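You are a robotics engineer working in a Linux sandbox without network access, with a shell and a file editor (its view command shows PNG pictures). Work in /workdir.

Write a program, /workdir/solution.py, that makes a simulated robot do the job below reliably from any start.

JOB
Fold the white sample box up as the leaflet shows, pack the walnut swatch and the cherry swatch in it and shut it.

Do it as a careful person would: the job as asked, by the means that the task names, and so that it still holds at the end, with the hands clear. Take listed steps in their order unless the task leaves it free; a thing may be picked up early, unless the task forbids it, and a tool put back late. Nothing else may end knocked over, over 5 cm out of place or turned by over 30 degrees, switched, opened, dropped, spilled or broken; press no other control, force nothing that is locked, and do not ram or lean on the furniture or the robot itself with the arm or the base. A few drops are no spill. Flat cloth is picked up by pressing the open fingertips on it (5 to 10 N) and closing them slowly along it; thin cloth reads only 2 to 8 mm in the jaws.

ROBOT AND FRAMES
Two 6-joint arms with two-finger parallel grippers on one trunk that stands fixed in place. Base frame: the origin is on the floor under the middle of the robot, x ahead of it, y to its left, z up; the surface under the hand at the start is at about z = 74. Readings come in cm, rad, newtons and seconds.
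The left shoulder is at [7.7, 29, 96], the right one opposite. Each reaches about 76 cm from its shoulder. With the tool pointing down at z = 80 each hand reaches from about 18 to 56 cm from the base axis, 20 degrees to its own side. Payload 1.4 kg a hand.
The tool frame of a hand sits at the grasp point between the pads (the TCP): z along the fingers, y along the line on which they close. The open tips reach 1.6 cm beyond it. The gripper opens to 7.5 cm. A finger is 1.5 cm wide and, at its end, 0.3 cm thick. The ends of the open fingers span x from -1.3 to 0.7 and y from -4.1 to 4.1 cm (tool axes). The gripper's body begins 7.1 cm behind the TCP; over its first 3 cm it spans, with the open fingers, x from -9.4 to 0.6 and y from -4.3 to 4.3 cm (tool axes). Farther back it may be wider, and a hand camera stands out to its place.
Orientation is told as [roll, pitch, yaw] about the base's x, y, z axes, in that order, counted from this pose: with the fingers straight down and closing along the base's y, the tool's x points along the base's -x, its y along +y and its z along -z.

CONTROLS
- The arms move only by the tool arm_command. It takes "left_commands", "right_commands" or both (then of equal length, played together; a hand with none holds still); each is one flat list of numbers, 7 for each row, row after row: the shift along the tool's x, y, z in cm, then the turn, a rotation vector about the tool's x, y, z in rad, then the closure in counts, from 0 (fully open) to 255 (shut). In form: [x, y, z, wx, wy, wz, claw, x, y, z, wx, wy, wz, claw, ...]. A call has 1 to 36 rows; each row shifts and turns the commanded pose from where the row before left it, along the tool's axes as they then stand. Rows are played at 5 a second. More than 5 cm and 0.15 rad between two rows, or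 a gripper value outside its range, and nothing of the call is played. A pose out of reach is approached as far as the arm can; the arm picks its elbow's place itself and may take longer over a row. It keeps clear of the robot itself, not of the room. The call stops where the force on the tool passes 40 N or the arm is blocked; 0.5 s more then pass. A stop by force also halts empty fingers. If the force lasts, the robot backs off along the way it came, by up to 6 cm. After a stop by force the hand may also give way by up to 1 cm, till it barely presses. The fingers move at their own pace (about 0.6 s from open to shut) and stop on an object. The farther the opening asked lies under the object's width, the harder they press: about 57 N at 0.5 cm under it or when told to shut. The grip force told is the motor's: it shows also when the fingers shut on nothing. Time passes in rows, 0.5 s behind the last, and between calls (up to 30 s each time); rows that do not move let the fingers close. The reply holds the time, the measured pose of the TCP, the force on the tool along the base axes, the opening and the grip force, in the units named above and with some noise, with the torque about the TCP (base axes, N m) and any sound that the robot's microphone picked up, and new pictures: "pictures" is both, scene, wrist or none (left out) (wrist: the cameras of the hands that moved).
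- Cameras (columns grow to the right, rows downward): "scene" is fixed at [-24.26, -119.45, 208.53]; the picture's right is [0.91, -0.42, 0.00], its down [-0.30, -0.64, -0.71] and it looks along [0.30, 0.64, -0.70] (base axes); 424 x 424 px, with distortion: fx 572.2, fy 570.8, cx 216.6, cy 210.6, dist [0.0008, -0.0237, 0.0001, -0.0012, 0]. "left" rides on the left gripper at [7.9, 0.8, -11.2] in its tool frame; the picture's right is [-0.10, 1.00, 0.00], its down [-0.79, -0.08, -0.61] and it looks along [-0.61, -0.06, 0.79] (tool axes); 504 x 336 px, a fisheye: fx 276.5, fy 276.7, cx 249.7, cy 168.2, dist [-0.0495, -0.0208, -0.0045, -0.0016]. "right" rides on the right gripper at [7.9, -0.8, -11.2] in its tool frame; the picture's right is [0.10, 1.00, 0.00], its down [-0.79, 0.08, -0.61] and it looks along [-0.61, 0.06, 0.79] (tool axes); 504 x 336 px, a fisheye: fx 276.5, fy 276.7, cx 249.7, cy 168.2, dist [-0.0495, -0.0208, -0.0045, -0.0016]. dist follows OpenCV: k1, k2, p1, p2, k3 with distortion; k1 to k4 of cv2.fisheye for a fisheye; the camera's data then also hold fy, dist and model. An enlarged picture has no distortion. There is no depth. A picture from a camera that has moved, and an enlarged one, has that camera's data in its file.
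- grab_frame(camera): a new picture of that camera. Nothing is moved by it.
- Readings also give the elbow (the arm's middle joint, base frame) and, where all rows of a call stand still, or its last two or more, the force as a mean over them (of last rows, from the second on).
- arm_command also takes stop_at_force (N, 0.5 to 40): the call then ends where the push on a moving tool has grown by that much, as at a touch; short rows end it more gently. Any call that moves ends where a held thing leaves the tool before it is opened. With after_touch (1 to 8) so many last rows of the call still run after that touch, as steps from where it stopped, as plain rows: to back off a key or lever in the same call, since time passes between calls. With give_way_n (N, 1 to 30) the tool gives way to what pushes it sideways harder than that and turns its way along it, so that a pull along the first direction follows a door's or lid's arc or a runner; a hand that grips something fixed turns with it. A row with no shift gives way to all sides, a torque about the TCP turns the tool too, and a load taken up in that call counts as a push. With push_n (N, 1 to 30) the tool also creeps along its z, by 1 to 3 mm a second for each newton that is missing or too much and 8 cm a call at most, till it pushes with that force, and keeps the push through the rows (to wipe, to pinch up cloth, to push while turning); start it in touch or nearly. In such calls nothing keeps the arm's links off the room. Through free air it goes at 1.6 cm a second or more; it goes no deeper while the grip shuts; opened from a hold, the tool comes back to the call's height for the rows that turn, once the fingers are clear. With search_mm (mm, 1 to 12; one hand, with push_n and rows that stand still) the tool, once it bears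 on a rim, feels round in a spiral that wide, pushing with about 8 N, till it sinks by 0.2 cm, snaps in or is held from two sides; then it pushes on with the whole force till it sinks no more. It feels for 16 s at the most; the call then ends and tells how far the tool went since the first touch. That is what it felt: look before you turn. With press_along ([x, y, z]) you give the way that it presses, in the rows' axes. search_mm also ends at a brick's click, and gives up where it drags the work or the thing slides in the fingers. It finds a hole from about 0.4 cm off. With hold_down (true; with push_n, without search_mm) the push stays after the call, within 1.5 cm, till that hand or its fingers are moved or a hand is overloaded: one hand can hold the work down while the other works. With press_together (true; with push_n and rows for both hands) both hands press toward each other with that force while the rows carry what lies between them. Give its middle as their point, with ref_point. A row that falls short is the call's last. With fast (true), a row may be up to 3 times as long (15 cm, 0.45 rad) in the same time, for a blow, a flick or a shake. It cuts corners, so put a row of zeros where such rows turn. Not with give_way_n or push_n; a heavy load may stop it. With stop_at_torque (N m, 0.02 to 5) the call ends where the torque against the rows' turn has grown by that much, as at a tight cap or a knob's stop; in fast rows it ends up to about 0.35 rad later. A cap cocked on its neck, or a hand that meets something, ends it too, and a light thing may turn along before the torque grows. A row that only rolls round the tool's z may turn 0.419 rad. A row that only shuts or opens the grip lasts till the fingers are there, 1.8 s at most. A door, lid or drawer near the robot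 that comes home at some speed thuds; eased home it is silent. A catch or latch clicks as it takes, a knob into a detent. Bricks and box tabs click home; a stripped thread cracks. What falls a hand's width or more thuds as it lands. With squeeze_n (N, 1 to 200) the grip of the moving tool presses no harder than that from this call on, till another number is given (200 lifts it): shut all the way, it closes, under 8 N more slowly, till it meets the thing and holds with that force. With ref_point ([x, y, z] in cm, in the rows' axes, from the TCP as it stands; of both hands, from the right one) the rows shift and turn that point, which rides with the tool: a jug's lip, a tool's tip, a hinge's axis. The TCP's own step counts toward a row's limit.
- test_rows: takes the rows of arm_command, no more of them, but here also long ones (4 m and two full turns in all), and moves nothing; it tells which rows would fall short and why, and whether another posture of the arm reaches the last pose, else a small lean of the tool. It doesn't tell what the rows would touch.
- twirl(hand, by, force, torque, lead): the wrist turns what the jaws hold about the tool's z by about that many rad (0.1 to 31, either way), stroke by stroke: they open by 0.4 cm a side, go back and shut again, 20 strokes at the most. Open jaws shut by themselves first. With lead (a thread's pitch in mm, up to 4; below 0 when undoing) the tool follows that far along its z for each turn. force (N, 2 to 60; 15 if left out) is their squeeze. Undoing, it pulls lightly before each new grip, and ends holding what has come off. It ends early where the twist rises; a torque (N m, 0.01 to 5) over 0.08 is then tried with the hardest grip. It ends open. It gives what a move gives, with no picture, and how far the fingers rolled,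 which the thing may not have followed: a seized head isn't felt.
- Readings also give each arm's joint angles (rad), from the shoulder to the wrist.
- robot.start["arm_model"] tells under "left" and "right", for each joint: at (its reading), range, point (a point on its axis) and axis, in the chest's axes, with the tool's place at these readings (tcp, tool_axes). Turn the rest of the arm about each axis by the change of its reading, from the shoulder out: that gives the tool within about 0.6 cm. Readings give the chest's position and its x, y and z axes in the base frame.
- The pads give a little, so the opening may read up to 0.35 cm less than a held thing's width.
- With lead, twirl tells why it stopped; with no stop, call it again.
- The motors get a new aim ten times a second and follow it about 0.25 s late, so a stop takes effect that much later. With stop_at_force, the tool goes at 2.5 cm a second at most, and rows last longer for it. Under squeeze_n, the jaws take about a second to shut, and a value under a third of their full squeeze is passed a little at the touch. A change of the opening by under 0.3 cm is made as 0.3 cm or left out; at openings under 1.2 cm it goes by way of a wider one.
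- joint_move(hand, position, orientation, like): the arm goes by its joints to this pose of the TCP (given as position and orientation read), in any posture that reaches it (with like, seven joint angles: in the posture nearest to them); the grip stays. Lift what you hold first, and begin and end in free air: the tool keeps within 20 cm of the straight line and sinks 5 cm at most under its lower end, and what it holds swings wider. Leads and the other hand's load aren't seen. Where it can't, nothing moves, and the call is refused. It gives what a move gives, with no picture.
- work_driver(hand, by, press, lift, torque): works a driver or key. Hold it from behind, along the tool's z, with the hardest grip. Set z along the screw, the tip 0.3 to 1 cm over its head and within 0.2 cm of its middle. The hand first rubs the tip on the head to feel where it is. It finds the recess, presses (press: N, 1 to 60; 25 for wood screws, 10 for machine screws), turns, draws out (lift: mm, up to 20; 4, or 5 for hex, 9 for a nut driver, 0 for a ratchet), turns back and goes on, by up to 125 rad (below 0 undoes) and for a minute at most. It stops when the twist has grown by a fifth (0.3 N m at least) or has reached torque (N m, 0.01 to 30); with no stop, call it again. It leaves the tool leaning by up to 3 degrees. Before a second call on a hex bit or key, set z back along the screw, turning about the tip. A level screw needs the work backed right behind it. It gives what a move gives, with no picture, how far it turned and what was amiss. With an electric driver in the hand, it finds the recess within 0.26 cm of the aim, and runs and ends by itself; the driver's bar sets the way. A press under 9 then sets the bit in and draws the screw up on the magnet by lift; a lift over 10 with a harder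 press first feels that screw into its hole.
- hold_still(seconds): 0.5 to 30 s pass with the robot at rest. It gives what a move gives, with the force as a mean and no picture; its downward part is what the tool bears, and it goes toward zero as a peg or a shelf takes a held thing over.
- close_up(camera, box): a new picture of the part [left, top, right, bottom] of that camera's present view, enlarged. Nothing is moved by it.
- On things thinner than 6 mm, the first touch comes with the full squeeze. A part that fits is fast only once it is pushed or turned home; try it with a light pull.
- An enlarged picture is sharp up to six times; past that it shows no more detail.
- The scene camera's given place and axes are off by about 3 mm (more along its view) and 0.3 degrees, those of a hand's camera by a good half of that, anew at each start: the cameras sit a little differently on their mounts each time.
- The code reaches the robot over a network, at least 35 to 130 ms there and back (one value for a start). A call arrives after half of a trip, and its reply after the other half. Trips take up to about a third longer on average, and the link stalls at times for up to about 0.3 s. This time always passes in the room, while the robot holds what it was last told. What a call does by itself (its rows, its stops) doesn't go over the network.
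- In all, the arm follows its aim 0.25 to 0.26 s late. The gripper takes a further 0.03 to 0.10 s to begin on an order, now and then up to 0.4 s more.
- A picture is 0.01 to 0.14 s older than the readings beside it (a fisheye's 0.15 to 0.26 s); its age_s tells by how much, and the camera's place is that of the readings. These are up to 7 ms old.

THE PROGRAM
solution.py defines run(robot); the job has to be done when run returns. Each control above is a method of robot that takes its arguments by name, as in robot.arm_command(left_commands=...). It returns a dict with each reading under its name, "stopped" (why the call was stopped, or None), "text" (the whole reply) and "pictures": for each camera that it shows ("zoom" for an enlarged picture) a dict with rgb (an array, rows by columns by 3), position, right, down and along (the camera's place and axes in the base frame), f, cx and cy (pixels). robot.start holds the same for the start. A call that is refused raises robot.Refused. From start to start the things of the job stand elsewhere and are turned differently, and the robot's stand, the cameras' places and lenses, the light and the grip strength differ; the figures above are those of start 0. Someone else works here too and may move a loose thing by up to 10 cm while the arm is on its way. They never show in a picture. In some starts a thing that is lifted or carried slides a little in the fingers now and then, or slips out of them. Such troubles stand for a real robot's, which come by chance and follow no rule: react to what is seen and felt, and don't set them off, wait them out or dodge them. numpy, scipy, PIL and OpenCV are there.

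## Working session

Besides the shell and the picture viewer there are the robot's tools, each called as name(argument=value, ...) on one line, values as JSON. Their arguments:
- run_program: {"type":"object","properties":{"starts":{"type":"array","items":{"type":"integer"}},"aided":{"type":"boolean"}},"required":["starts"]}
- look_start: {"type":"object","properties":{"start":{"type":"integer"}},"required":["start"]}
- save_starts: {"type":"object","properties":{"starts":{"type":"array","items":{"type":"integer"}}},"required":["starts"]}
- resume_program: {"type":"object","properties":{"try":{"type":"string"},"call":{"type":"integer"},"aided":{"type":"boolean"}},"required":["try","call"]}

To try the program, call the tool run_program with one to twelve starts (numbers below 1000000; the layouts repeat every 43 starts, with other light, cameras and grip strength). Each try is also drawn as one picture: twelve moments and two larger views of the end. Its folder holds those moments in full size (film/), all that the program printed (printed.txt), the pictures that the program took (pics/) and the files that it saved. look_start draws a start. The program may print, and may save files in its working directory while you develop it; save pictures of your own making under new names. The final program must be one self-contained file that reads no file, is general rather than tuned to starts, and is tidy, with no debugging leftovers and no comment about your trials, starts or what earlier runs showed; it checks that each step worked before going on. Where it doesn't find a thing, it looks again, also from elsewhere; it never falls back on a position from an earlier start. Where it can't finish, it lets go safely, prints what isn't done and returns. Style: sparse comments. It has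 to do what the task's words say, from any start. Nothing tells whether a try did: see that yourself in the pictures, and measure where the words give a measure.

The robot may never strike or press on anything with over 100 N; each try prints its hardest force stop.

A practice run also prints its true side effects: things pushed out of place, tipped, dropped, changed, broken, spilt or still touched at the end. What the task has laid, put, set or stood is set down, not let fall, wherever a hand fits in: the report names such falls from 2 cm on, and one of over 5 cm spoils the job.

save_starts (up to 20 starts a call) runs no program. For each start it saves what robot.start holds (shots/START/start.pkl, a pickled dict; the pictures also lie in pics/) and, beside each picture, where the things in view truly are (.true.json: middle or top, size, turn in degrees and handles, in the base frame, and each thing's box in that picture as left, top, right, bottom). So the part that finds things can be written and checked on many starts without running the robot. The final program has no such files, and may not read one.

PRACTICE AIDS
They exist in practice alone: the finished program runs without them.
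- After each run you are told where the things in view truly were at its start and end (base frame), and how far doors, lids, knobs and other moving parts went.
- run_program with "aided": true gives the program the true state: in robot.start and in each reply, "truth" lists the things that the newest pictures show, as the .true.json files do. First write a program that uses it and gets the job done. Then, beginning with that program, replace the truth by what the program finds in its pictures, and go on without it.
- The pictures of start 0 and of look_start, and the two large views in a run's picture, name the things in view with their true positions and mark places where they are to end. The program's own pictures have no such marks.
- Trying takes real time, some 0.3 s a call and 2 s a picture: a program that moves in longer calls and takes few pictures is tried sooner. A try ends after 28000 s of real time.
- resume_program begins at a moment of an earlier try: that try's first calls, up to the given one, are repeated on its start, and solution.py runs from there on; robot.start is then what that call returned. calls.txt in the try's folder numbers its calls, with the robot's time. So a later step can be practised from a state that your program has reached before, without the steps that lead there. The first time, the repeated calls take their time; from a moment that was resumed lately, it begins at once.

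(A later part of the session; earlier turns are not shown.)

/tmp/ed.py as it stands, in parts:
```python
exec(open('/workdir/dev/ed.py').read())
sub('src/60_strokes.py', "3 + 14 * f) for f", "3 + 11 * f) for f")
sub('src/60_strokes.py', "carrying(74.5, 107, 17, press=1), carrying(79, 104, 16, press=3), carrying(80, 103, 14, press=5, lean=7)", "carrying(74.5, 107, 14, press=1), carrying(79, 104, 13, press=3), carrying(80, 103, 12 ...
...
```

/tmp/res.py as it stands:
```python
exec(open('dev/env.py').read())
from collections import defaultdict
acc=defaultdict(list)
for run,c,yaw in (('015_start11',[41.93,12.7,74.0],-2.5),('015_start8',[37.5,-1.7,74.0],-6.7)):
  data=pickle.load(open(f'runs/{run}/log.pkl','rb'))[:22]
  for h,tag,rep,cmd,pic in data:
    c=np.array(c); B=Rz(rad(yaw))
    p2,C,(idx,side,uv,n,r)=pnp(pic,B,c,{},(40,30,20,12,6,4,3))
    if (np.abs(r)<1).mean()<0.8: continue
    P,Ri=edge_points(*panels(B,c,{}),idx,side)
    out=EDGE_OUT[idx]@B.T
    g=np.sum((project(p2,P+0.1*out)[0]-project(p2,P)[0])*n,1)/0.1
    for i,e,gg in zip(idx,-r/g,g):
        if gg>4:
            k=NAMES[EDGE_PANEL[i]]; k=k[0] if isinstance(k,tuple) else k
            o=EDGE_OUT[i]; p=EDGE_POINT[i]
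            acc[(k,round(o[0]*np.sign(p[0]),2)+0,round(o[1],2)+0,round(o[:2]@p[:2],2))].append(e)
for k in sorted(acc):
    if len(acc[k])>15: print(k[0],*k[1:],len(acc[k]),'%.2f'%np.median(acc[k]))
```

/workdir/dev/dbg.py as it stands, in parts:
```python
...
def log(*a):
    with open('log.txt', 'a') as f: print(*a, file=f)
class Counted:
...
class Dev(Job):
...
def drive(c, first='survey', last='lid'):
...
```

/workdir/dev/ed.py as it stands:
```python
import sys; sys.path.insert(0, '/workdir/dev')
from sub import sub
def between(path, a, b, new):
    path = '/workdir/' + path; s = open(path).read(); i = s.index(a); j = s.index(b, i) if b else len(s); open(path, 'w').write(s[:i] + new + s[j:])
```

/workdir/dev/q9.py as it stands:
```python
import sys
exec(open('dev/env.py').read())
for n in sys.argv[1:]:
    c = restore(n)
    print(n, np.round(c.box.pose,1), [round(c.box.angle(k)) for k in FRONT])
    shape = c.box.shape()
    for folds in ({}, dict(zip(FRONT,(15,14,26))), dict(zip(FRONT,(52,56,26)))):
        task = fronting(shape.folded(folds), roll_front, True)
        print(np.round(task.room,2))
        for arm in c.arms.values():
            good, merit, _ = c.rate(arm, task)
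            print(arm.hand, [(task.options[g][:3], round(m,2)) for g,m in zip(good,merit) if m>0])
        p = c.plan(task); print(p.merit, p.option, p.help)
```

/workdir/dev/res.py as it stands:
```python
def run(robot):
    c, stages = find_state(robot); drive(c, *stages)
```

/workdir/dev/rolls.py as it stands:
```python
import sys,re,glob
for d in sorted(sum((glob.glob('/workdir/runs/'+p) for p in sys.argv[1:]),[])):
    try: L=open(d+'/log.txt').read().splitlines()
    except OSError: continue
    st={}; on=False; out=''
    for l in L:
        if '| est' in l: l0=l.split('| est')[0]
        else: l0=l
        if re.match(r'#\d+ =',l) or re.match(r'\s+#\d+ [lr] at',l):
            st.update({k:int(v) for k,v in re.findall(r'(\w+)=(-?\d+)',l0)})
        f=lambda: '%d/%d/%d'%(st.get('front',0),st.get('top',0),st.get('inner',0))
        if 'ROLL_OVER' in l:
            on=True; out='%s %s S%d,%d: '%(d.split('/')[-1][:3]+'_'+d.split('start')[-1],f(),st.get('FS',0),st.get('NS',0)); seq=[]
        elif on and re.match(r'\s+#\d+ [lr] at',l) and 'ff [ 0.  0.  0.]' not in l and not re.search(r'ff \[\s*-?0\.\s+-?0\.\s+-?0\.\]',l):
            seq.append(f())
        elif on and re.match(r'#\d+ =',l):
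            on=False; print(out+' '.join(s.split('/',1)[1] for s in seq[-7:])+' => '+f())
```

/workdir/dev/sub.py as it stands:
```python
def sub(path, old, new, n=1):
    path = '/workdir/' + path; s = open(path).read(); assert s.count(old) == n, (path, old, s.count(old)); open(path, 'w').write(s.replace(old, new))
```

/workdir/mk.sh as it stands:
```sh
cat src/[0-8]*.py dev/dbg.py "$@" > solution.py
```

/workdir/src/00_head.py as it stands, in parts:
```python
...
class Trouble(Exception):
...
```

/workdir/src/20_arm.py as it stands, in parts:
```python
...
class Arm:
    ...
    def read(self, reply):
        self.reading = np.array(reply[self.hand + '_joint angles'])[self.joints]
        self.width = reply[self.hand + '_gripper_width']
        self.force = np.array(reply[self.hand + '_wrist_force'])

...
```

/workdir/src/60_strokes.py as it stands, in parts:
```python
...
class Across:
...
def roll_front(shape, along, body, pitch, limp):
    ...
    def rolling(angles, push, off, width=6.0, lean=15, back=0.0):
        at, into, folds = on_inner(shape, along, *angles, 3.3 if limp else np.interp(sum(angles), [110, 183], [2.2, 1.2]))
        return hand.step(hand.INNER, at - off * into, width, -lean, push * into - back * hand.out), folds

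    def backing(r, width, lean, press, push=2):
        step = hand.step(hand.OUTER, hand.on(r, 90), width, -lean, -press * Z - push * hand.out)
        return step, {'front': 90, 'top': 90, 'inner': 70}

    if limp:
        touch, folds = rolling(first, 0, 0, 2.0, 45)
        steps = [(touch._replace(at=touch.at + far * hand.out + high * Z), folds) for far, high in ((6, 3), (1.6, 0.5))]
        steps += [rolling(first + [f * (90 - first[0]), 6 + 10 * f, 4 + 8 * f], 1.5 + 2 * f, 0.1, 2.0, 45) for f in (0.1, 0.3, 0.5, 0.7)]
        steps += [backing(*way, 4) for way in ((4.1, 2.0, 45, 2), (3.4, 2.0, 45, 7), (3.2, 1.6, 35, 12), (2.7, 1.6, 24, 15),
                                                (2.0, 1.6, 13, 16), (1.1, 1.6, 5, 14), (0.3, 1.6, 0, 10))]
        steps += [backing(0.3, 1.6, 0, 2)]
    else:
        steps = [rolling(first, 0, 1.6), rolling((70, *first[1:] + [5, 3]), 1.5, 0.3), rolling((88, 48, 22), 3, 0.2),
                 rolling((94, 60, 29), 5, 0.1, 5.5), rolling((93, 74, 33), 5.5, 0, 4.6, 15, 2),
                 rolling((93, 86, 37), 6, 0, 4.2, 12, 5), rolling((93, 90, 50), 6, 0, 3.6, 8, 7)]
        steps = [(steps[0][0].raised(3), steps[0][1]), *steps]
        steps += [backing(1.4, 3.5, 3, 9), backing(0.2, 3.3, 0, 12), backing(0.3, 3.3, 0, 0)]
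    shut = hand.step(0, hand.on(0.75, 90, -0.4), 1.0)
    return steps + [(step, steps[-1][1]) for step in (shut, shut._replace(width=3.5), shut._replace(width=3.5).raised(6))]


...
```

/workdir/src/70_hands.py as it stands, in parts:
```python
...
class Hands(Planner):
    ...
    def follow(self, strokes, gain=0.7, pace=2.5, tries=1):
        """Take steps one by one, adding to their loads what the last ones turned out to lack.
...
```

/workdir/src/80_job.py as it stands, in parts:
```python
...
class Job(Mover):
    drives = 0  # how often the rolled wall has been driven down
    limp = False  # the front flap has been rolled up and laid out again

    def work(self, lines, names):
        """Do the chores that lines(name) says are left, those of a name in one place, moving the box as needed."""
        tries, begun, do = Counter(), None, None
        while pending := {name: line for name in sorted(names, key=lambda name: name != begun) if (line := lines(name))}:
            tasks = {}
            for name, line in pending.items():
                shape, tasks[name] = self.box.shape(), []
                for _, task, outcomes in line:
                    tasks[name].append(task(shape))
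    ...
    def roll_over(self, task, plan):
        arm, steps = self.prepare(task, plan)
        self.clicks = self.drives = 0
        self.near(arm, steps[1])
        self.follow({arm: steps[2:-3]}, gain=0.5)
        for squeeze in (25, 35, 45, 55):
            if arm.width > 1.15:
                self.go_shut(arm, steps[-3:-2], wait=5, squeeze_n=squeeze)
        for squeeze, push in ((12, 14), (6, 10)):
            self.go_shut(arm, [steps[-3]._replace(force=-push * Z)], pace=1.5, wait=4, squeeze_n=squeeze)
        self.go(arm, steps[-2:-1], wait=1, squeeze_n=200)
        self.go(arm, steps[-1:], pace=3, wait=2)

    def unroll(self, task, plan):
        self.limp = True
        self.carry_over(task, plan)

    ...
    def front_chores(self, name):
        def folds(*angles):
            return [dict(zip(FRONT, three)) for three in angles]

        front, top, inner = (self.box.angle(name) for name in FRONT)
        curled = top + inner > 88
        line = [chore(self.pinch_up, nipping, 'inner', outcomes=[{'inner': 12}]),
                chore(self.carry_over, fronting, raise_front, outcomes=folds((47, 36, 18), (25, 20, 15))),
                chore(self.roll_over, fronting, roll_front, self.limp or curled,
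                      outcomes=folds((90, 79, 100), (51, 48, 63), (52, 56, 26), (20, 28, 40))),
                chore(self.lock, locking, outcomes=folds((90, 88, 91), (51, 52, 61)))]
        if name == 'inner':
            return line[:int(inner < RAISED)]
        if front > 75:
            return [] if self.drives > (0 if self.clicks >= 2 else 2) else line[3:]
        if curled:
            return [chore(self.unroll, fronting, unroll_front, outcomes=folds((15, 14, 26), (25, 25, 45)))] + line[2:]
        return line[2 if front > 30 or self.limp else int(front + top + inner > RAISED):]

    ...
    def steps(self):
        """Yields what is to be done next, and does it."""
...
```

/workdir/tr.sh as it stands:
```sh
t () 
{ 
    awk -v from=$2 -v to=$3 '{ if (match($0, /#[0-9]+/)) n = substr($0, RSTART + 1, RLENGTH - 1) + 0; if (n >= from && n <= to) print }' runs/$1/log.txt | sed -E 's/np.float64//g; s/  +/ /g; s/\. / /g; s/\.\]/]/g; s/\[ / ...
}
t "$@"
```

```bash
cd /workdir && bash tr.sh 081_start44 553 774 140 | grep -v " l at\|look l\|NARROW" | awk '/UNROLL/{skip=1} /ROLL_OVER|LOCK/{skip=0} !skip' | grep -v "ff \[0 0 0\]" | head -90
```

```text
#553 = t=887 front=15 top=12 inner=27 FS=86 FFE=88 FBE=90 NS=88 NFE=89 NBE=88 (40.8, 10.5, 74.1, 1.0, 0) | est err(-0.3 0.2 0) 
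#553 ROLL_OVER front wall: right (-2.2, -1, 0, True) merit 1.16 help (('base', 0, 5.5), 25, 0.0, 270, 35, -90)
 #561 look r 170/134 UNSOUND err(-0.1 -0.1 0) 
 #564 r at [-2.2 -13.2 3.6] lag [0 -0.4 -0.4] F [0 1 0] ff [0 2 1] w2.0 inner=38 top=22 front=24 (40.8, 10.5, 1.0)
 #565 r at [-2.1 -12.1 4.9] lag [-0.1 -0.4 -0.4] F [0 1 -0] ff [0 2 -0] w2.0 front=36 (40.8, 10.5, 1.0)
 #566 r at [-2.3 -11.1 5.4] lag [0.1 -0.1 0.1] F [0 1 -1] ff [0 2 -1] w2.0 inner=45 top=28 front=41 (40.8, 10.5, 1.0)
 #567 r at [-2.3 -9.7 5.8] lag [0.1 0.2 0.4] F [0 2 -1] ff [0 2 -2] w2.0 inner=48 top=30 front=51 (40.8, 10.5, 1.0)
 #568 r at [-2.2 -7.8 5.2] lag [0 -0.6 -1 ] F [0 4 -4] ff [0 4 -2] w2.0 inner=46 top=32 front=85 (40.8, 10.5, 1.0)
 #569 r at [-2.2 -7 5.1] lag [0 -1.3 -1.5] F [1 2 -10] ff [0 4 -7] w1.9 NFE=90 top=46 front=91 FFE=92 (40.8, 10.5, 1.0)
 #570 r at [-2.1 -7 5 ] lag [-0.1 -1.4 -1.7] F [1 1 -16] ff [0 4 -12] w1.6 top=55 (40.8, 10.5, 1.0)
 #571 r at [-2.1 -6.9 4.9] lag [-0.1 -1.4 -2.1] F [1 1 -19] ff [0 4 -15] w1.6 top=65 FFE=93 (40.8, 10.5, 1.0)
 #572 r at [-2.2 -6.8 4.7] lag [0 -1.6 -2.5] F [1 1 -21] ff [0 4 -16] w1.6 NS=89 top=83 FS=89 (40.8, 10.5, 1.0)
 #573 r at [-2.2 -6.7 4.6] lag [0 -1.6 -3.4] F [1 1 -21] ff [0 4 -14] w1.6 top=92 (40.8, 10.5, 1.0)
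#573 TROUBLE Trouble('the card does not give way') t=914 front=91 top=92 inner=45 FS=90 FFE=93 FBE=90 NS=89 NFE=90 NBE=88 (40.8, 10.5, 74.1,
#585 = t=939 front=49 top=45 inner=42 FS=86 FFE=88 FBE=90 NS=88 NFE=89 NBE=88 (40.8, 10.5, 74.1, 1.0, 0) | est err(-0.2 -0.1 0) inner=32/42 
#607 ROLL_OVER front wall: right (0, -1, 14, True) merit 1.11 help (('base', 0, 5.5), 25, 0.0, 315, 35, -90)
 #615 look r 221/127 err(-0.1 -0.3 1) inner=42/27 top=21/34
 #620 r at [-0.5 -12.3 4.1] lag [0.5 -0.5 -0.2] F [0 2 -2] ff [0 2 -0] w2.0 inner=31 top=38 front=22 (40.8, 10.3, 1.0)
 #621 r at [-0.6 -11.4 4.5] lag [0.6 -0.2 0.4] F [0 -1 1] ff [0 2 -1] w2.0 inner=34 top=41 front=30 (40.8, 10.3, 1.0)
 #622 r at [-0.3 -10.3 5.2] lag [0.3 0 0.4] F [0 0 -0] ff [0 2 -2] w2.0 inner=39 top=44 front=36 (40.8, 10.3, 1.0)
 #623 r at [-0.4 -9.3 5.1] lag [0.4 0.5 0.7] F [0 1 -1] ff [0 1 -3] w2.0 inner=44 top=50 front=42 (40.8, 10.3, 1.0)
 #624 r at [-0.4 -7.4 5.2] lag [0.4 -1 -1 ] F [1 4 -3] ff [0 4 -2] w2.0 inner=42 front=82 (40.8, 10.3, 1.0)
 #625 r at [-0.2 -7 5.2] lag [0.2 -1.3 -1.6] F [2 3 -9] ff [0 4 -7] w1.9 top=63 (40.8, 10.3, 1.0)
 #626 r at [-0.3 -6.5 5.1] lag [0.3 -1.8 -1.7] F [2 1 -15] ff [0 4 -12] w1.6 top=74 front=86 FFE=90 (40.8, 10.3, 1.0)
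 #627 r at [-0.1 -6.6 5.1] lag [0.1 -1.7 -2.2] F [2 1 -19] ff [0 4 -15] w1.6 top=78 FS=88 (40.8, 10.3, 1.0)
 #628 r at [-0.1 -6.2 4.8] lag [0.1 -2.1 -2.7] F [2 0 -19] ff [0 4 -16] w1.6 NFE=92 NS=89 top=90 front=91 FS=89 FFE=92 (40.8, 10.3, 1.0)
 #629 r at [-0.2 -6.2 4.7] lag [0.2 -2.1 -3.4] F [3 0 -20] ff [0 4 -14] w1.6 inner=43 top=95 (40.8, 10.3, 1.0)
#629 TROUBLE Trouble('the card does not give way') t=1000 front=91 top=95 inner=43 FS=90 FFE=92 FBE=90 NS=90 NFE=92 NBE=88 (40.8, 10.3, 74.1
#640 = t=1018 front=47 top=50 inner=42 FS=86 FFE=88 FBE=90 NS=88 NFE=89 NBE=88 (40.8, 10.3, 74.1, 1.0, 0) | est err(-0.1 0.1 1) inner=37/42 
#660 ROLL_OVER front wall: right (2.2, -1, 14, True) merit 1.06 help (('base', 0, 5.5), 25, 0.0, 270, 35, -90)
 #667 look r 198/118 err(-0.2 0.1 1) inner=26/22 top=14/18
 #671 r at [2.1 -13.1 3.8] lag [0.1 -0.4 -0.4] F [0 0 0] ff [0 2 0] w2.0 inner=33 top=29 front=22 (40.9, 10.3, 1.0)
 #672 r at [2.4 -12.3 5.1] lag [-0.2 -0.1 -0.4] F [0 1 -1] ff [0 2 -0] w2.0 front=33 (40.9, 10.3, 1.0)
 #673 r at [2.2 -10.9 5.5] lag [0 -0.1 0.1] F [0 1 -0] ff [0 2 -1] w2.0 inner=39 top=34 front=40 (40.9, 10.3, 1.0)
 #674 r at [2.1 -9.6 5.8] lag [0.1 0.2 0.4] F [0 1 -1] ff [0 2 -2] w2.0 inner=42 top=38 front=51 (40.9, 10.3, 1.0)
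 #675 r at [2.2 -7.6 5.5] lag [0 -0.7 -1.2] F [1 5 -4] ff [0 4 -2] w2.0 inner=37 front=86 (40.9, 10.3, 1.0)
 #676 r at [2.6 -7 5.4] lag [-0.4 -1.3 -1.9] F [1 3 -10] ff [0 4 -7] w2.0 top=44 front=90 FFE=92 (40.9, 10.3, 1.0)
 #677 r at [2.6 -6.9 5.3] lag [-0.4 -1.4 -1.9] F [1 2 -15] ff [0 4 -12] w1.6 top=56 (40.9, 10.3, 1.0)
 #678 r at [2.6 -6.8 5.2] lag [-0.4 -1.5 -2.4] F [1 1 -19] ff [0 4 -15] w1.6 top=64 FFE=93 (40.9, 10.3, 1.0)
 #679 r at [2.6 -6.7 5.1] lag [-0.4 -1.6 -3 ] F [2 1 -21] ff [0 4 -16] w1.6 top=74 FS=88 (40.9, 10.3, 1.0)
#679 TROUBLE Trouble('the card does not give way') t=1076 front=91 top=74 inner=37 FS=88 FFE=94 FBE=90 NS=88 NFE=90 NBE=88 (40.9, 10.3, 74.1
#691 = t=1101 front=48 top=31 inner=37 FS=86 FFE=88 FBE=90 NS=88 NFE=89 NBE=88 (40.9, 10.3, 74.1, 1.0, 0) | est err(-0.1 -0.0 1) inner=19/37
#691 ROLL_OVER front wall: right (0, -1, 14, True) merit 1.17 help (('base', 0, 5.5), 25, 0.0, 315, 35, -90)
 #697 look r 98/61 err(-0.1 0.3 1) inner=19/37 top=48/31
 #700 r at [-0.1 -10 5.9] lag [0.1 -0.3 -0.5] F [1 2 -2] ff [0 1 -1] w2.0 inner=38 top=34 front=52 (40.9, 10.3, 1.0)
 #701 r at [0 -9.5 5.8] lag [0 0.1 -0.1] F [1 2 -3] ff [0 1 -2] w2.0 inner=43 top=38 front=53 (40.9, 10.3, 1.0)
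 #702 r at [0.1 -8.7 5.8] lag [-0.1 0.2 0 ] F [1 3 -3] ff [0 1 -2] w2.0 inner=45 top=41 front=61 (40.9, 10.3, 1.0)
 #703 r at [0.1 -8.2 5.8] lag [-0.1 0.5 -0.2] F [1 5 -5] ff [0 1 -3] w2.0 inner=46 top=40 front=68 (40.9, 10.3, 1.0)
 #704 r at [0.1 -7.9 4.8] lag [-0.1 -0.4 -0.6] F [0 5 -4] ff [0 4 -2] w2.0 NFE=92 inner=37 top=32 front=91 FFE=92 (40.9, 10.3, 1.0)
 #705 r at [0.2 -7.8 4.8] lag [-0.2 -0.5 -1.3] F [1 5 -10] ff [0 4 -7] w2.0 (40.9, 10.3, 1.0)
 #706 r at [0.2 -7.7 4.9] lag [-0.2 -0.6 -1.5] F [1 6 -18] ff [0 4 -12] w1.6 top=34 (40.9, 10.3, 1.0)
 #707 r at [0.2 -7.7 5 ] lag [-0.2 -0.6 -2.1] F [2 5 -21] ff [0 4 -15] w1.6 inner=42 top=44 (40.9, 10.3, 1.0)
 #708 r at [0.1 -7.7 4.9] lag [-0.1 -0.7 -2.8] F [2 5 -23] ff [0 4 -16] w1.6 inner=48 top=51 (40.9, 10.3, 1.0)
#708 TROUBLE Trouble('the card does not give way') t=1124 front=91 top=51 inner=48 FS=86 FFE=92 FBE=90 NS=88 NFE=92 NBE=88 (40.9, 10.3, 74.1
#716 = t=1136 front=51 top=31 inner=37 FS=86 FFE=88 FBE=90 NS=88 NFE=89 NBE=88 (40.9, 10.3, 74.1, 1.0, 0) | est err(-0.1 0.1 1) inner=19/37 
#716 ROLL_OVER front wall: right (0, -1, 0, True) merit 0.76 help (('base', 0, 5.5), 25, 0.0, 270, 35, -90)
 #722 look r 98/34 err(0.0 0.2 1) inner=19/37 top=47/31
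 #725 r at [0 -9.9 5.4] lag [0 -0.1 0.2] F [0 1 -1] ff [0 1 -1] w2.0 inner=40 top=36 front=53 (40.9, 10.3, 1.0)
 #726 r at [-0.1 -9.4 5.6] lag [0.1 0.2 0.2] F [0 1 -2] ff [0 1 -2] w2.0 front=58 (40.9, 10.3, 1.0)
 #727 r at [0 -8.6 5.7] lag [0 0.2 0 ] F [0 2 -3] ff [0 1 -2] w2.0 top=39 front=66 (40.9, 10.3, 1.0)
 #728 r at [0 -7.9 5.7] lag [0 0.3 0 ] F [0 3 -4] ff [0 1 -3] w2.0 inner=47 top=41 front=71 (40.9, 10.3, 1.0)
 #729 r at [0.1 -8 4.4] lag [-0.1 -0.3 -0.1] F [0 5 -2] ff [0 4 -2] w2.0 inner=37 top=31 front=90 FFE=90 (40.9, 10.3, 1.0)
 #730 r at [0.1 -7.9 3.6] lag [-0.1 -0.4 -0.1] F [0 2 -6] ff [0 4 -7] w2.1 inner=54 top=50 FFE=92 (40.9, 10.3, 1.0)
 !! #731 arm_command stopped in row 2 (right hand): the held thing left the tool; the commanded pose is now the measured one
 #733 r at [0.1 -7.5 3.7] lag [-0.1 -0.8 -0.4] F [0 2 -12] ff [0 4 -12] w1.5 inner=66 top=69 front=88 FFE=89 (40.9, 10.9, 1.0)
 #734 r at [0 -7.3 3.2] lag [0 -1 -0.4] F [0 1 -15] ff [0 4 -15] w1.5 NFE=92 inner=72 top=82 front=90 FS=89 FFE=92 (40.9, 10.9, 1.0)
 #735 r at [0.1 -7.4 2.4] lag [-0.1 -1 -0.3] F [0 1 -15] ff [0 4 -16] w1.6 NFE=90 NS=89 inner=79 top=85 front=89 FFE=90 (40.9, 10.9, 1.0)
 #736 r at [0.1 -7.4 2.3] lag [-0.1 -1 -1.1] F [0 2 -17] ff [0 4 -14] w1.5 inner=80 (40.9, 10.9, 1.0)
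 #737 r at [0.1 -7.4 2.3] lag [-0.1 -1 -1.9] F [1 1 -15] ff [0 4 -10] w1.5 inner=82 top=83 (40.9, 10.9, 1.0)
 #738 r at [0.1 -7.4 2.3] lag [-0.1 -0.9 -1.8] F [1 -1 -10] ff [0 2 -2] w1.5 inner=87 top=79 front=90 (40.9, 10.9, 1.0)
 !! #743 arm_command heard: click, click
#752 = t=1189 front=90 top=79 inner=100 FS=89 FFE=90 FBE=90 NS=89 NFE=90 NBE=88 (40.9, 10.9, 74.1, 1.0, 0) | est err(0.0 -0.3 1) 
#752 LOCK front wall: left (0, -1, 0) merit 1.50 help None
#774 = t=1222 front=89 top=90 inner=89 FS=89 FFE=90 FBE=90 NS=89 NFE=90 NBE=88 (41.0, 10.9, 74.2, 2.0, 0) | est err(-0.1 0.0 0) 
FINISHED t=1222 front=89 top=90 inner=89 FS=89 FFE=90 FBE=90 NS=89 NFE=90 NBE=88 (41.0, 10.9, 74.2, 2.0, 0)
END t=1226 front=89 top=90 inner=89 FS=89 FFE=90 FBE=90 NS=89 NFE=90 NBE=88 (41.0, 10.9, 74.2, 2.0, 0)
```

```bash
cd /workdir && python3 - <<'EOF'
exec(open('/workdir/dev/ed.py').read())
between('src/60_strokes.py', '        steps += [rolling(first + [f * (90 - first[0])', '    else:\n        steps = [rolling(first, 0, 1.6)', '''        steps += [rolling(first + [f * (90 - first[0]), 6 + 10 * f, 4 + 8 * f], 1.5 + 2 * f, 0.1, min(2 + 7 * f, 4.4), 45)
                  for f in (0.1, 0.3, 0.5, 0.7, 0.9)]
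        steps += [backing(*way) for way in ((3.4, 2.4, 45, 3, 3), (3.2, 1.8, 45, 7, 3), (3.2, 1.3, 35, 13), (2.8, 1.3, 26, 18),
                                             (2.1, 1.3, 13, 20), (1.4, 1.3, 4, 16), (1.4, 1.3, 0, 6))]
''')
sub('src/80_job.py', "    limp = False  # the front flap has been rolled up and laid out again\n", "    limp = False  # the front flap has been rolled up and laid out again\n    squeezed = False  # it has been pinched shut since it was last laid out\n")
sub('src/80_job.py', "        self.follow({arm: steps[2:-3]}, gain=0.5)\n        for squeeze in (25", "        self.follow({arm: steps[2:-3]}, gain=0.5)\n        self.squeezed = True\n        for squeeze in (25")
sub('src/80_job.py', "        self.limp = True\n", "        self.limp, self.squeezed = True, False\n")
sub('src/80_job.py', "curled = top + inner > 88", "curled = top + inner > (80 if self.squeezed else 102)")
EOF
export OMP_NUM_THREADS=1 OPENBLAS_NUM_THREADS=1; python3 - runs/080_start44/st/486.pkl < dev/q9.py | grep -v "^\[\|^  " | cut -c1-250; grep -n "def find_state" -A25 dev/dbg.py | head -50; grep -n "def drive" -A45 dev/dbg.py
```

```text
runs/080_start44/st/486.pkl [40.6 10.3  1.3] [13, 13, 25]
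left []
right [((-2.2, -1, 0), np.float64(1.5)), ((-2.2, -1, 14), np.float64(1.42)), ((0, -1, 0), np.float64(1.34)), ((0, -1, 14), np.float64(1.22)), ((2.2, -1, 14), np.float64(1.01))]
1.1523575928174903 (0, -1, 0, True) (('base', 0, 5.5), 25, 0.0, 315, 35, -90)
left []
right [((-2.2, -1, 0), np.float64(1.5)), ((-2.2, -1, 14), np.float64(1.42)), ((0, -1, 0), np.float64(1.34)), ((0, -1, 14), np.float64(1.22)), ((2.2, -1, 14), np.float64(1.01))]
1.1523575928174903 (0, -1, 0, True) (('base', 0, 5.5), 25, 0.0, 315, 35, -90)
left []
right [((-2.2, -1, 0), np.float64(1.5)), ((-2.2, -1, 14), np.float64(1.42)), ((0, -1, 0), np.float64(1.34)), ((0, -1, 14), np.float64(1.22)), ((2.2, -1, 14), np.float64(1.01))]
1.1523575928174903 (0, -1, 0, True) (('base', 0, 5.5), 25, 0.0, 315, 35, -90)
118:def find_state(robot):
119-    """The saved state whose last reply is robot.start."""
120-    import glob
121-    key = (robot.start['time_s'], tuple(robot.start['left_position']), tuple(robot.start['right_position'])); best = None
122-    for p in open('/workdir/dev/resume.txt').read().split():
123-        r = load_all('/workdir/runs/%s/st/%s.pkl' % tuple(p.split('@')[:2]))[0]['reply']
124-        d = abs(r['time_s'] - key[0]) / 30 + norm(np.subtract(r['left_position'], key[1])) + norm(np.subtract(r['right_position'], key[2]))
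125-        if best is None or d < best[0]: best = d, p
126-    log('resuming', best); run, n, *stages = best[1].split('@')
127-    return restore('/workdir/runs/%s/st/%s.pkl' % (run, n), robot), stages
109:def drive(c, first='survey', last='lid'):
110-    S = c.stages(); names = list(S); t0 = time.time()
111-    try:
112-        for k in names[names.index(first):names.index(last) + 1]: log('== %s (real %.0f s, cpu %.0f s)' % (k, time.time() - t0, time.process_time())); S[k]()
113-        log('FINISHED', c.state()); print('finished')
114-    except (Trouble, c.robot.Refused) as e:
115-        log('GAVE UP in', k, repr(e), c.state()); print('gave up in', k, e); c.withdraw()
116-    for arm in c.arms.values(): c.park(arm)
117-    log('END', c.state())
118-def find_state(robot):
119-    """The saved state whose last reply is robot.start."""
120-    import glob
121-    key = (robot.start['time_s'], tuple(robot.start['left_position']), tuple(robot.start['right_position'])); best = None
122-    for p in open('/workdir/dev/resume.txt').read().split():
123-        r = load_all('/workdir/runs/%s/st/%s.pkl' % tuple(p.split('@')[:2]))[0]['reply']
124-        d = abs(r['time_s'] - key[0]) / 30 + norm(np.subtract(r['left_position'], key[1])) + norm(np.subtract(r['right_position'], key[2]))
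125-        if best is None or d < best[0]: best = d, p
126-    log('resuming', best); run, n, *stages = best[1].split('@')
127-    return restore('/workdir/runs/%s/st/%s.pkl' % (run, n), robot), stages
```

```bash
cd /workdir && sh mk.sh dev/res.py
```

```text
(no output)
```

resume_program(try="077_start44", call=467, aided=true)

```text
start 44: the program ran to its end; ended at 872 s after 73 calls; force stops 0; side effects: none; picture: runs/082_start44/film.png
truly, at the start (base frame, cm): white sample box middle [37.0, 28.5, 74.1], turned 27.0 degrees; walnut swatch middle [22.5, -15.4, 74.8], turned -48.0 degrees; white sample box inside top [36.9, 28.7, 74.3], turned 27.0 degrees; cherry swatch middle [24.0, 6.8, 74.8], turned 144.0 degrees; white sample box back wall middle [32.1, 37.9, 74.1], turned to -0.0 degrees (shut 90.0, open 0.0); white sample box left front ear middle [31.2, 13.5, 74.1], turned to -0.0 degrees (shut 90.0, open 0.0); white sample box left side middle [26.3, 23.0, 74.1], turned to 0.0 degrees (shut 90.0, open 0.0); white sample box left back ear middle [21.5, 32.3, 74.1], turned to 0.0 degrees (shut 90.0, open 0.0); white sample box right side middle [47.6, 34.0, 74.1], turned to 0.0 degrees (shut 90.0, open 0.0); white sample box front wall middle [41.8, 19.1, 74.1], turned to -0.0 degrees (shut 90.0, open 0.0); white sample box right back ear middle [42.8, 43.3, 74.1], turned to 0.0 degrees (shut 90.0, open 0.0); white sample box lid middle [27.5, 46.7, 74.1], turned to 0.0 degrees (shut 90.0, open 0.0); white sample box wall top middle [43.0, 16.8, 74.1], turned to -0.0 degrees (shut 90.0, open 0.0); white sample box left lid wing middle [17.6, 42.0, 74.1], turned to 0.0 degrees (shut 90.0, open 0.0); white sample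 box inner wall middle [44.2, 14.4, 74.1], turned to 0.0 degrees (shut 90.0, open 0.0); white sample box right front ear middle [52.6, 24.5, 74.1], turned to -0.0 degrees (shut 90.0, open 0.0)
truly, at the end (base frame, cm): white sample box middle [41.1, 10.1, 74.2], turned 1.0 degrees; walnut swatch middle [45.8, -34.0, 74.8], turned 0.0 degrees; white sample box inside top [41.1, 10.3, 74.3], turned 1.0 degrees; cherry swatch middle [32.2, -33.9, 74.8], turned 179.0 degrees; white sample box left lid wing middle [29.9, 30.8, 74.2], turned to 0.2 degrees (shut 90.0, open 0.0); white sample box lid flap middle [40.8, 40.2, 74.2], turned to 0.2 degrees (shut 90.0, open 0.0); white sample box lid middle [40.9, 30.7, 74.1], turned to 0.2 degrees (shut 90.0, open 0.0); white sample box left back ear middle [34.0, 17.9, 76.5], turned to 88.5 degrees (shut 90.0, open 0.0); white sample box back wall middle [41.0, 20.7, 74.2], turned to -0.2 degrees (shut 90.0, open 0.0); white sample box right lid wing middle [51.9, 31.1, 74.2], turned to 0.1 degrees (shut 90.0, open 0.0); white sample box right back ear middle [48.0, 18.0, 76.5], turned to 89.7 degrees (shut 90.0, open 0.0); white sample box left side middle [31.4, 10.0, 76.5], turned to 89.3 degrees (shut 90.0, open 0.0); white sample box right side middle [50.8, 10.2, 76.5], turned to 89.3 degrees (shut 90.0, open 0.0); white sample box left front ear middle [34.4, 2.2, 76.5], turned to 89.6 degrees (shut 90.0, open 0.0); white sample box wall top middle [41.2, 2.3, 78.8], turned to 90.6 degrees (shut 90.0, open 0.0); white sample box inner wall middle [41.2, 2.7, 76.5], turned to 88.5 degrees (shut 90.0, open 0.0)
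truly, parts that move: white sample box back wall turns from 90 (shut) to 0 (open) degrees: -0 at the start, -0.4 to 0.3 on the way, -0.2 at the end; white sample box left front ear turns from 90 (shut) to 0 (open) degrees: -0 at the start, -0 to 92.2 on the way, 89.6 at the end; white sample box left side turns from 90 (shut) to 0 (open) degrees: 0 at the start, 0 to 89.3 on the way, 89.3 at the end; white sample box left back ear turns from 90 (shut) to 0 (open) degrees: 0 at the start, 0 to 88.6 on the way, 88.5 at the end; white sample box right side turns from 90 (shut) to 0 (open) degrees: 0 at the start, 0 to 89.3 on the way, 89.3 at the end; white sample box front wall turns from 90 (shut) to 0 (open) degrees: -0 at the start, -0 to 90.6 on the way, 89.4 at the end; white sample box right back ear turns from 90 (shut) to 0 (open) degrees: 0 at the start, 0 to 89.7 on the way, 89.7 at the end; white sample box lid turns from 90 (shut) to 0 (open) degrees: 0 at the start, -0.4 to 0.2 on the way, 0.2 at the end
finished
```

```bash
cd /workdir; sh lg4.sh 082_start44 0 9999 | head -50; python3 - '082*' < dev/rolls.py; bash tr.sh 082_start44 467 9999 140 | grep -v " l at\|look l\|NARROW" | awk '/UNROLL/{skip=1} /ROLL_OVER|LOCK/{skip=0} !skip' | grep -v "ff \[0 0 0\]" | head -60
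```

```text
#467 UNROLL front wall: right (0, -1, 0) 1.50
#486 = front=15 top=13 inner=26 FS=86 FFE=88 FBE=90 NS=88 NFE=89 NBE=89 (41 10 0)
#486 ROLL_OVER front wall: right (0, -1, 0, True) 1.15
 !! #512 heard: click, click
#519 = front=90 top=79 inner=100 (41 10 0)
#519 LOCK front wall: left (0, -1, 0) 1.50
#539 = top=91 inner=88 (41 10 1)
FINISHED  (41 10 1)
END  (41 10 1)
082_44 15/13/26 S86,88: 38/58 44/66 65/80 71/80 83/82 83/82 80/86 => 90/79/100
#486 ROLL_OVER front wall: right (0, -1, 0, True) merit 1.15 help (('base', 0, 5.5), 25, 0.0, 315, 35, -90)
 #492 look r 208/102 err(-0.1 0.2 1) 
 #496 r at [0.2 -13 3.8] lag [-0.2 -0.5 -0.5] F [0 2 -1] ff [0 2 0] w2.7 inner=39 top=24 front=23 (40.8, 9.9, 0.0)
 #497 r at [-0.1 -12.2 4.2] lag [0.1 -0.3 0.4] F [0 1 -1] ff [0 2 -0] w4.1 front=34 (40.8, 9.9, 0.0)
 #498 r at [-0.1 -11.1 5.3] lag [0.1 0 0.3] F [0 2 -1] ff [0 2 -1] w4.4 inner=43 top=28 front=44 (40.8, 9.9, 0.0)
 #499 r at [-0.2 -9.5 5.5] lag [0.2 0.1 0.6] F [0 2 -1] ff [0 2 -2] w4.4 inner=49 top=34 front=54 (40.8, 9.9, 0.0)
 #500 r at [-0.1 -8.1 5.9] lag [0.1 0.3 0.3] F [0 3 -3] ff [0 2 -3] w4.4 top=35 front=67 (40.8, 9.9, 0.0)
 #501 r at [0 -8.2 3.9] lag [0 -0.1 -0.3] F [0 5 -4] ff [0 3 -3] w2.2 inner=58 top=38 front=85 (40.8, 9.9, 0.0)
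 #502 r at [0 -7.8 3.8] lag [0 -0.5 -0.4] F [0 3 -8] ff [0 3 -7] w1.8 inner=66 top=44 front=90 FFE=91 (40.8, 9.9, 0.0)
 #503 r at [0 -7.9 3.9] lag [0 -0.4 -0.5] F [0 2 -15] ff [0 2 -13] w1.4 inner=80 top=65 front=88 FFE=89 (40.8, 9.9, 0.0)
 #504 r at [0 -7.6 3.8] lag [0 -0.7 -0.9] F [0 2 -21] ff [0 2 -18] w1.4 NFE=92 top=71 front=91 FS=88 FFE=92 (40.8, 9.9, 0.0)
 #505 r at [0.1 -7.7 2.8] lag [-0.1 -0.7 -0.6] F [0 1 -22] ff [0 2 -20] w1.5 NFE=90 NS=89 inner=82 top=83 front=89 FS=89 FFE=90 (40.8, 9.9, 
 #506 r at [0.1 -7.8 2.6] lag [-0.1 -0.6 -1 ] F [0 0 -19] ff [0 2 -16] w1.5 (40.8, 9.9, 0.0)
 #507 r at [0.1 -7.7 2.7] lag [-0.1 -0.6 -1.2] F [0 0 -9] ff [0 2 -6] w1.5 inner=86 top=80 front=90 (40.8, 9.9, 0.0)
 !! #512 arm_command heard: click, click
#519 = t=838 front=90 top=79 inner=100 FS=89 FFE=90 FBE=90 NS=89 NFE=90 NBE=88 (40.8, 9.9, 74.1, 0.0, 0) | est err(-0.1 0.1 1) NFE=87/90 FFE
#519 LOCK front wall: left (0, -1, 0) merit 1.50 help None
#539 = t=869 front=89 top=91 inner=88 FS=89 FFE=90 FBE=90 NS=89 NFE=90 NBE=88 (41.1, 10.1, 74.2, 1.0, 0) | est err(-0.2 -0.0 0) NFE=87/90 FF
FINISHED t=869 front=89 top=91 inner=88 FS=89 FFE=90 FBE=90 NS=89 NFE=90 NBE=88 (41.1, 10.1, 74.2, 1.0, 0)
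END t=872 front=89 top=91 inner=88 FS=89 FFE=90 FBE=90 NS=89 NFE=90 NBE=88 (41.1, 10.1, 74.2, 1.0, 0)
```

```bash
cd /workdir && sed -n 1,108p dev/dbg.py | cut -c1-200; cat dev/full.py
```

```text
import pickle, os, sys, time, io
np.set_printoptions(precision=2, suppress=True, linewidth=170)
SHORT = {'left side': 'near side', 'right side': 'far side', 'left front ear': 'near front ear', 'right front ear': 'far front ear',
         'left back ear': 'near back ear', 'right back ear': 'far back ear', 'front wall': 'front', 'wall top': 'top', 'inner wall': 'inner',
         'back wall': 'back', 'lid': 'lid', 'lid flap': 'tuck', 'left lid wing': 'near wing', 'right lid wing': 'far wing'}
ABBR = {n: ''.join(w[0] for w in n.split()).upper() if ' ' in n else n for n in NAMES}
def truth(rep): return {t['name'].replace('white sample box ', ''): t for t in rep.get('truth', [])}
def true_angles(rep): return {SHORT[n]: t['now'] for n, t in truth(rep).items() if n in SHORT}
def log(*a):
    with open('log.txt', 'a') as f: print(*a, file=f)
class Counted:
    def __init__(s, robot, n=0): s.r = robot; s.n = n; s.start = robot.start; s.Refused = robot.Refused
    def __getattr__(s, k):
        f = getattr(s.r, k)
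        def g(*a, **kw):
            s.n += 1
            try: rep = f(*a, **kw)
            except s.Refused as e: log('   !! #%d REFUSED' % s.n, k, str(e)[:200]); raise
            if k != 'close_up':
                odd = [l for l in rep['text'].split('\n') if not l.startswith(('time_s', 'left_', 'right_', 'chest', 'left joints', 'right joints', 'stops so far', 'head pan'))]
                if odd: log('   !! #%d' % s.n, k, ' | '.join(odd)[:300])
            return rep
        return g
class Pk(pickle.Pickler):
    def persistent_id(s, o):
        if isinstance(o, type) and globals().get(o.__name__) is o and o.__name__ not in ('Counter', 'Rotation'): return o.__name__
        if isinstance(o, Counted): return 'ROBOT'
class Un(pickle.Unpickler):
    def persistent_load(s, n): return globals().get(n)
def dumps(o): b = io.BytesIO(); Pk(b).dump(o); return b.getvalue()
def load_all(path):
    out = []
    with open(path, 'rb') as f:
        while f.peek(1): out.append(Un(f).load())
    return out
def local(c, p): s = c.box.shape(); return s.R[0].T @ (p - s.t[0])
def draw(view, box):
    box.place(view, box.x); im = view.rgb[..., ::-1].copy(); shape = box.shape()
    idx, P, uv, n = view.borders(shape); off, st = view.edges(uv, n, np.full(len(uv), 2.0))
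    for p, s in zip(uv, st): cv2.circle(im, tuple(int(v * 16) for v in p), 14, (0, 200, 0) if s > 0.25 else (0, 0, 255), -1, cv2.LINE_AA, 4)
    return im
def revive(rec):
    """A view from a dumped record."""
    v = View(dict(rec['pic'], rgb=cv2.imdecode(rec['png'], 1)), rec['balls']); v.arm, v.q, v.mount = rec['arm'], rec['q'], rec['mount']; return v
class Dev(Job):
    verbose = 1; T = {}; dump = True
    def take(c, reply):
        Job.take(c, reply); c.T = c.T | true_angles(reply)
    def snap(c, arm, box=WIDE):
        view = Job.snap(c, arm, box); o = c.other(arm); p, R = read_pose(c.reply, arm.hand); M = R @ view.mount[1]
        view.rec = dict(n=c.robot.n, png=cv2.imencode('.png', view.rgb)[1], arm=deepcopy(arm), q=view.q, mount=view.mount, balls=o.balls(o.q)[len(HAND):], box=deepcopy(c.box), truth=truth(c.reply), T=
                        pic=dict(f=view.f, cx=view.centre[0], cy=view.centre[1], position=p + R @ view.mount[0], right=M[:, 0], down=M[:, 1], along=M[:, 2]))
        return view
    def save(c, view, **more):
        if c.dump:
            with open('looks.pkl', 'ab') as f: f.write(dumps(view.rec | more))
    def err(c, box):
        t = truth(c.reply).get('white sample box')
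        if not t: return '(%.1f %.1f %.0f)' % tuple(box.pose) + ' '.join('%s=%.0f' % (ABBR[k], box.angle(k)) for k in NAMES if abs(box.angle(k)) > 3 and not 86 < box.angle(k) < 94)
        e = box.pose - [*t['centre'][:2], t['yaw']]
        return 'err(%.1f %.1f %.0f) ' % (e[0], e[1], (e[2] + 180) % 360 - 180) + ' '.join('%s=%.0f/%.0f' % (ABBR[k], box.angle(k), v) for k, v in c.T.items() if abs(box.angle(k) - v) > 3)
    def trace_look(c, view, box, guesses):
        c.save(view, guesses=guesses, got=box); name = next(iter(guesses[0]), None)
        log('  #%d look %s %d/%d%s' % (c.robot.n, view.arm.hand[0], box.found, box.missed, '' if sound(box) else ' UNSOUND'), c.err(box))
    def trace_inspect(c, views, fits, scores, names):
        box = fits[0]; c.save(views[0], got=box, doubts=c.doubts); c.save(views[1], got=box, narrow=True)
        log('  #%d NARROW%s' % (c.robot.n, '' if sound(box) else ' UNSOUND'), ABBR[names[0]], np.round([box.angle(n) for n in names]), 'true', np.round([c.T.get(n, np.nan) for n in names]), 'eye', loc
            ' '.join('%d/%d%s' % (f.found, f.missed, '*' * int(f.shape().differs(box.shape()))) for f in fits[:4]))
    def trace_survey(c, views, pose, merit):
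        for v in views: c.save(v, survey=True)
        log('survey', c.box.pose, c.err(c.box), 'z %.2f' % c.table, 'leaflet', pose, '%.2f' % merit, 'table', c.top[0].min(0), c.top[0].max(0), [deg(a.offset).round(1) for a in c.arms.values()])
        for k, t in truth(c.robot.start).items():
            if 'swatch' in k or 'leaflet' in k: log('   true', k, t['centre'], t['yaw'])
    def trace_spot(c, view, pose, merit):
        ts = [t for k, t in truth(c.reply).items() if 'swatch' in k]; t = min(ts, key=lambda t: norm(t['centre'][:2] - pose[:2]), default=None)
        log('  #%d spot' % view.rec['n'], pose, '%.2f' % merit, t and (t['name'][:3], t['centre'], t['yaw'], t['tilt']))
    def trace_move(c, goal): log('#%d MOVE' % c.robot.n, c.box.pose, '->', goal)
    def trace_trouble(c, e): log('#%d TROUBLE' % c.robot.n, repr(e), c.state())
    def trace_plan(c, name, do, plan):
        log('#%d %s %s: %s %s merit %.2f help %s' % (c.robot.n, do.__name__.upper(), name, plan.arm.hand, plan.option, plan.merit, plan.help))
    def state(c):
        t = truth(c.reply).get('white sample box')
        return 't=%.0f ' % c.reply['time_s'] + ' '.join('%s=%.0f' % (ABBR[k], c.T[k]) for k in NAMES if k in c.T and abs(c.T[k]) > 1.5) + ' ' + str(t and (*t['centre'], t['yaw'], t['tilt']))
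    def trace_done(c):
        log('#%d = %s' % (c.robot.n, c.state()), '| est', c.err(c.box))
        if c.dump:
            os.makedirs('st', exist_ok=True); open('st/%d.pkl' % c.robot.n, 'wb').write(dumps({k: v for k, v in c.__dict__.items() if k != 'view'} | {'n': c.robot.n}))
    def trace(c, arm, step, lag):
        if not c.verbose: return
        B = c.box.shape().R[0]; _, _, pts, ax = arm.fk(arm.q); at = arm.where(step.point); W = np.array([70, 130, 100, 10, 10, 10]); t = truth(c.reply).get('white sample box')
        F = np.linalg.lstsq(cross(ax, at - pts) / W[:, None], (arm.aim - arm.reading) * SERVO / W, rcond=None)[0]
        ch = {k: v for k, v in c.T.items() if abs(v - c.__dict__.setdefault('shown', {}).get(k, 0)) > 1}; c.shown.update(ch)
        log('      #%d %s at %s lag %s F %s ff %s w%.1f' % (c.robot.n, arm.hand[0], local(c, at).round(1), (lag @ B).round(1), (F @ B).round(0), (step.force @ B).round(0), arm.width), ' '.join('%s=%.0
    def carry(c, swatch, goals, least):
        log('#%d CARRY' % c.robot.n, swatch.pose, 'shade %.2f' % swatch.shade, '->', goals[0][0] if goals else None); out = Job.carry(c, swatch, goals, least); log('   to', out); return out
    def note(c, swatch): log('   note', swatch.pose, 'shade %.2f' % swatch.shade); Job.note(c, swatch)
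    def nudge(c, swatch): log('   NUDGE'); return Job.nudge(c, swatch)
    def find_swatches(c, *a, **k): Job.find_swatches(c, *a, **k); c.trace_done()
    def slide(c, way, angle): log('  #%d slide' % c.robot.n, way, '%.0f' % angle); return Job.slide(c, way, angle)
    def stages(c):
        w = lambda lines, names: lambda: c.work(lines, names)
        return dict(survey=c.survey, clear=lambda: c.clear(-25), inner=w(c.front_chores, ['inner']), sides=w(c.flap_chores, SIDES), ears=lambda: c.finish(c.ear_chores, EARS), front=w(c.front_chores, [
                    wings=lambda: c.finish(c.flap_chores, WINGS + ['tuck']), back=w(c.lid_chores, ['back wall']), pack=c.pack, lid=w(c.lid_chores, ['lid']))
def restore(path, robot=None, cls=None):
    d = load_all(path)[0]; c = (cls or Dev).__new__(cls or Dev); c.contents = {}; c.__dict__.update(d); c.view = None
    for a in c.arms.values(): a.__dict__.setdefault('sag', 0)
    if robot: c.robot = Counted(robot, d['n']); c.take(robot.start)
    return c
def run(robot): drive(Dev(Counted(robot)))
```

```bash
cd /workdir && cp -r src old/src_v12 && python3 - <<'EOF'
exec(open('/workdir/dev/ed.py').read())
sub('src/80_job.py', "roll_front, self.limp or curled,", "roll_front, True,")
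open('dev/sab.py','w').write('''class Sab(Dev):
    spoil = 0
    def follow(c, strokes, **k):
        Dev.follow(c, strokes, **k)
        if c.in_shut:
            c.in_shut += 1
            if c.in_shut - 1 == c.spoil:
                c.spoil = 0; raise Trouble('SABOTAGE')
    in_shut = 0
    def shut(c, task, plan):
        c.in_shut = 1
        try: Dev.shut(c, task, plan)
        finally: c.in_shut = 0
def run(robot):
    c = Sab(Counted(robot)); c.spoil = [0, 1, 3][int(sum(robot.start['pictures']['scene']['rgb'][::50, ::50].ravel().tolist())) % 3]
    log('SPOIL', c.spoil); drive(c)
''')
EOF
export OMP_NUM_THREADS=1 OPENBLAS_NUM_THREADS=1; (LAST=front timeout 500 python3 - 38 < dev/dry.py > /tmp/d38.txt 2>&1 &) ; LAST=front timeout 500 python3 - 28 < dev/dry.py 2>&1 | tail -3; sleep 20; tail -3 /tmp/d38.txt; grep -h "front wall\|MOVE\|FINI\|GAVE" /tmp/dry/28/log.txt /tmp/dry/38/log.txt | cut -c1-120 | head -40; python3 -c "
import pickle; s=pickle.load(open('shots/3/start.pkl','rb')); print(s['pictures'].keys())"
```

```text
28 finished
   sim 435 s, real 108 s; MOVE 3 slide 5 CARRY [ 2 NUDGE 0 TROUBLE 0 LIMIT 0 NO GAZE 0
38 finished
   sim 562 s, real 90 s; MOVE 5 slide 11 CARRY [ 2 NUDGE 0 TROUBLE 0 LIMIT 0 NO GAZE 0
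#30 MOVE [38.7 23.4 -4. ] -> [39. 14. 30.]
#88 MOVE [39.33 13.23 27.81] -> [39. 10. 30.]
#170 MOVE [38.67 10.1  26.81] -> [41. 10.  0.]
#238 CARRY_OVER front wall: right (0, -1, 14) merit 1.50 help (('base', 0, 5.5), 25, 0.0, 315, 35, -90)
#258 ROLL_OVER front wall: right (-2.2, -1, 14, True) merit 1.32 help (('base', 0, 5.5), 25, 0.0, 315, 35, -90)
#284 LOCK front wall: left (0, -1, 0) merit 1.50 help None
FINISHED t=432  None
#21 MOVE [ 28.4  12.  -16. ] -> [29. 10.  0.]
#87 MOVE [29.05  9.68 -0.61] -> [34. -6. 45.]
#158 MOVE [33.47 -6.21 43.76] -> [35. -2. 15.]
#223 MOVE [34.85 -2.21 14.2 ] -> [39. -2. 15.]
#279 MOVE [39.05 -2.42 12.79] -> [33.  6. -0.]
#308 CARRY_OVER front wall: right (0, -1, 0) merit 1.05 help (('base', 0, 5.5), 25, 0.0, 315, 35, -90)
#328 ROLL_OVER front wall: right (0, -1, 0, True) merit 1.16 help (('base', 0, 5.5), 25, 0.0, 315, 35, -90)
#354 LOCK front wall: left (0, -1, 0) merit 1.50 help None
FINISHED t=559  None
dict_keys(['scene', 'right', 'left'])
```

```bash
cd /workdir && sh mk.sh dev/sab.py && python3 -c "import ast;ast.parse(open('solution.py').read())"
```

```text
(no output)
```

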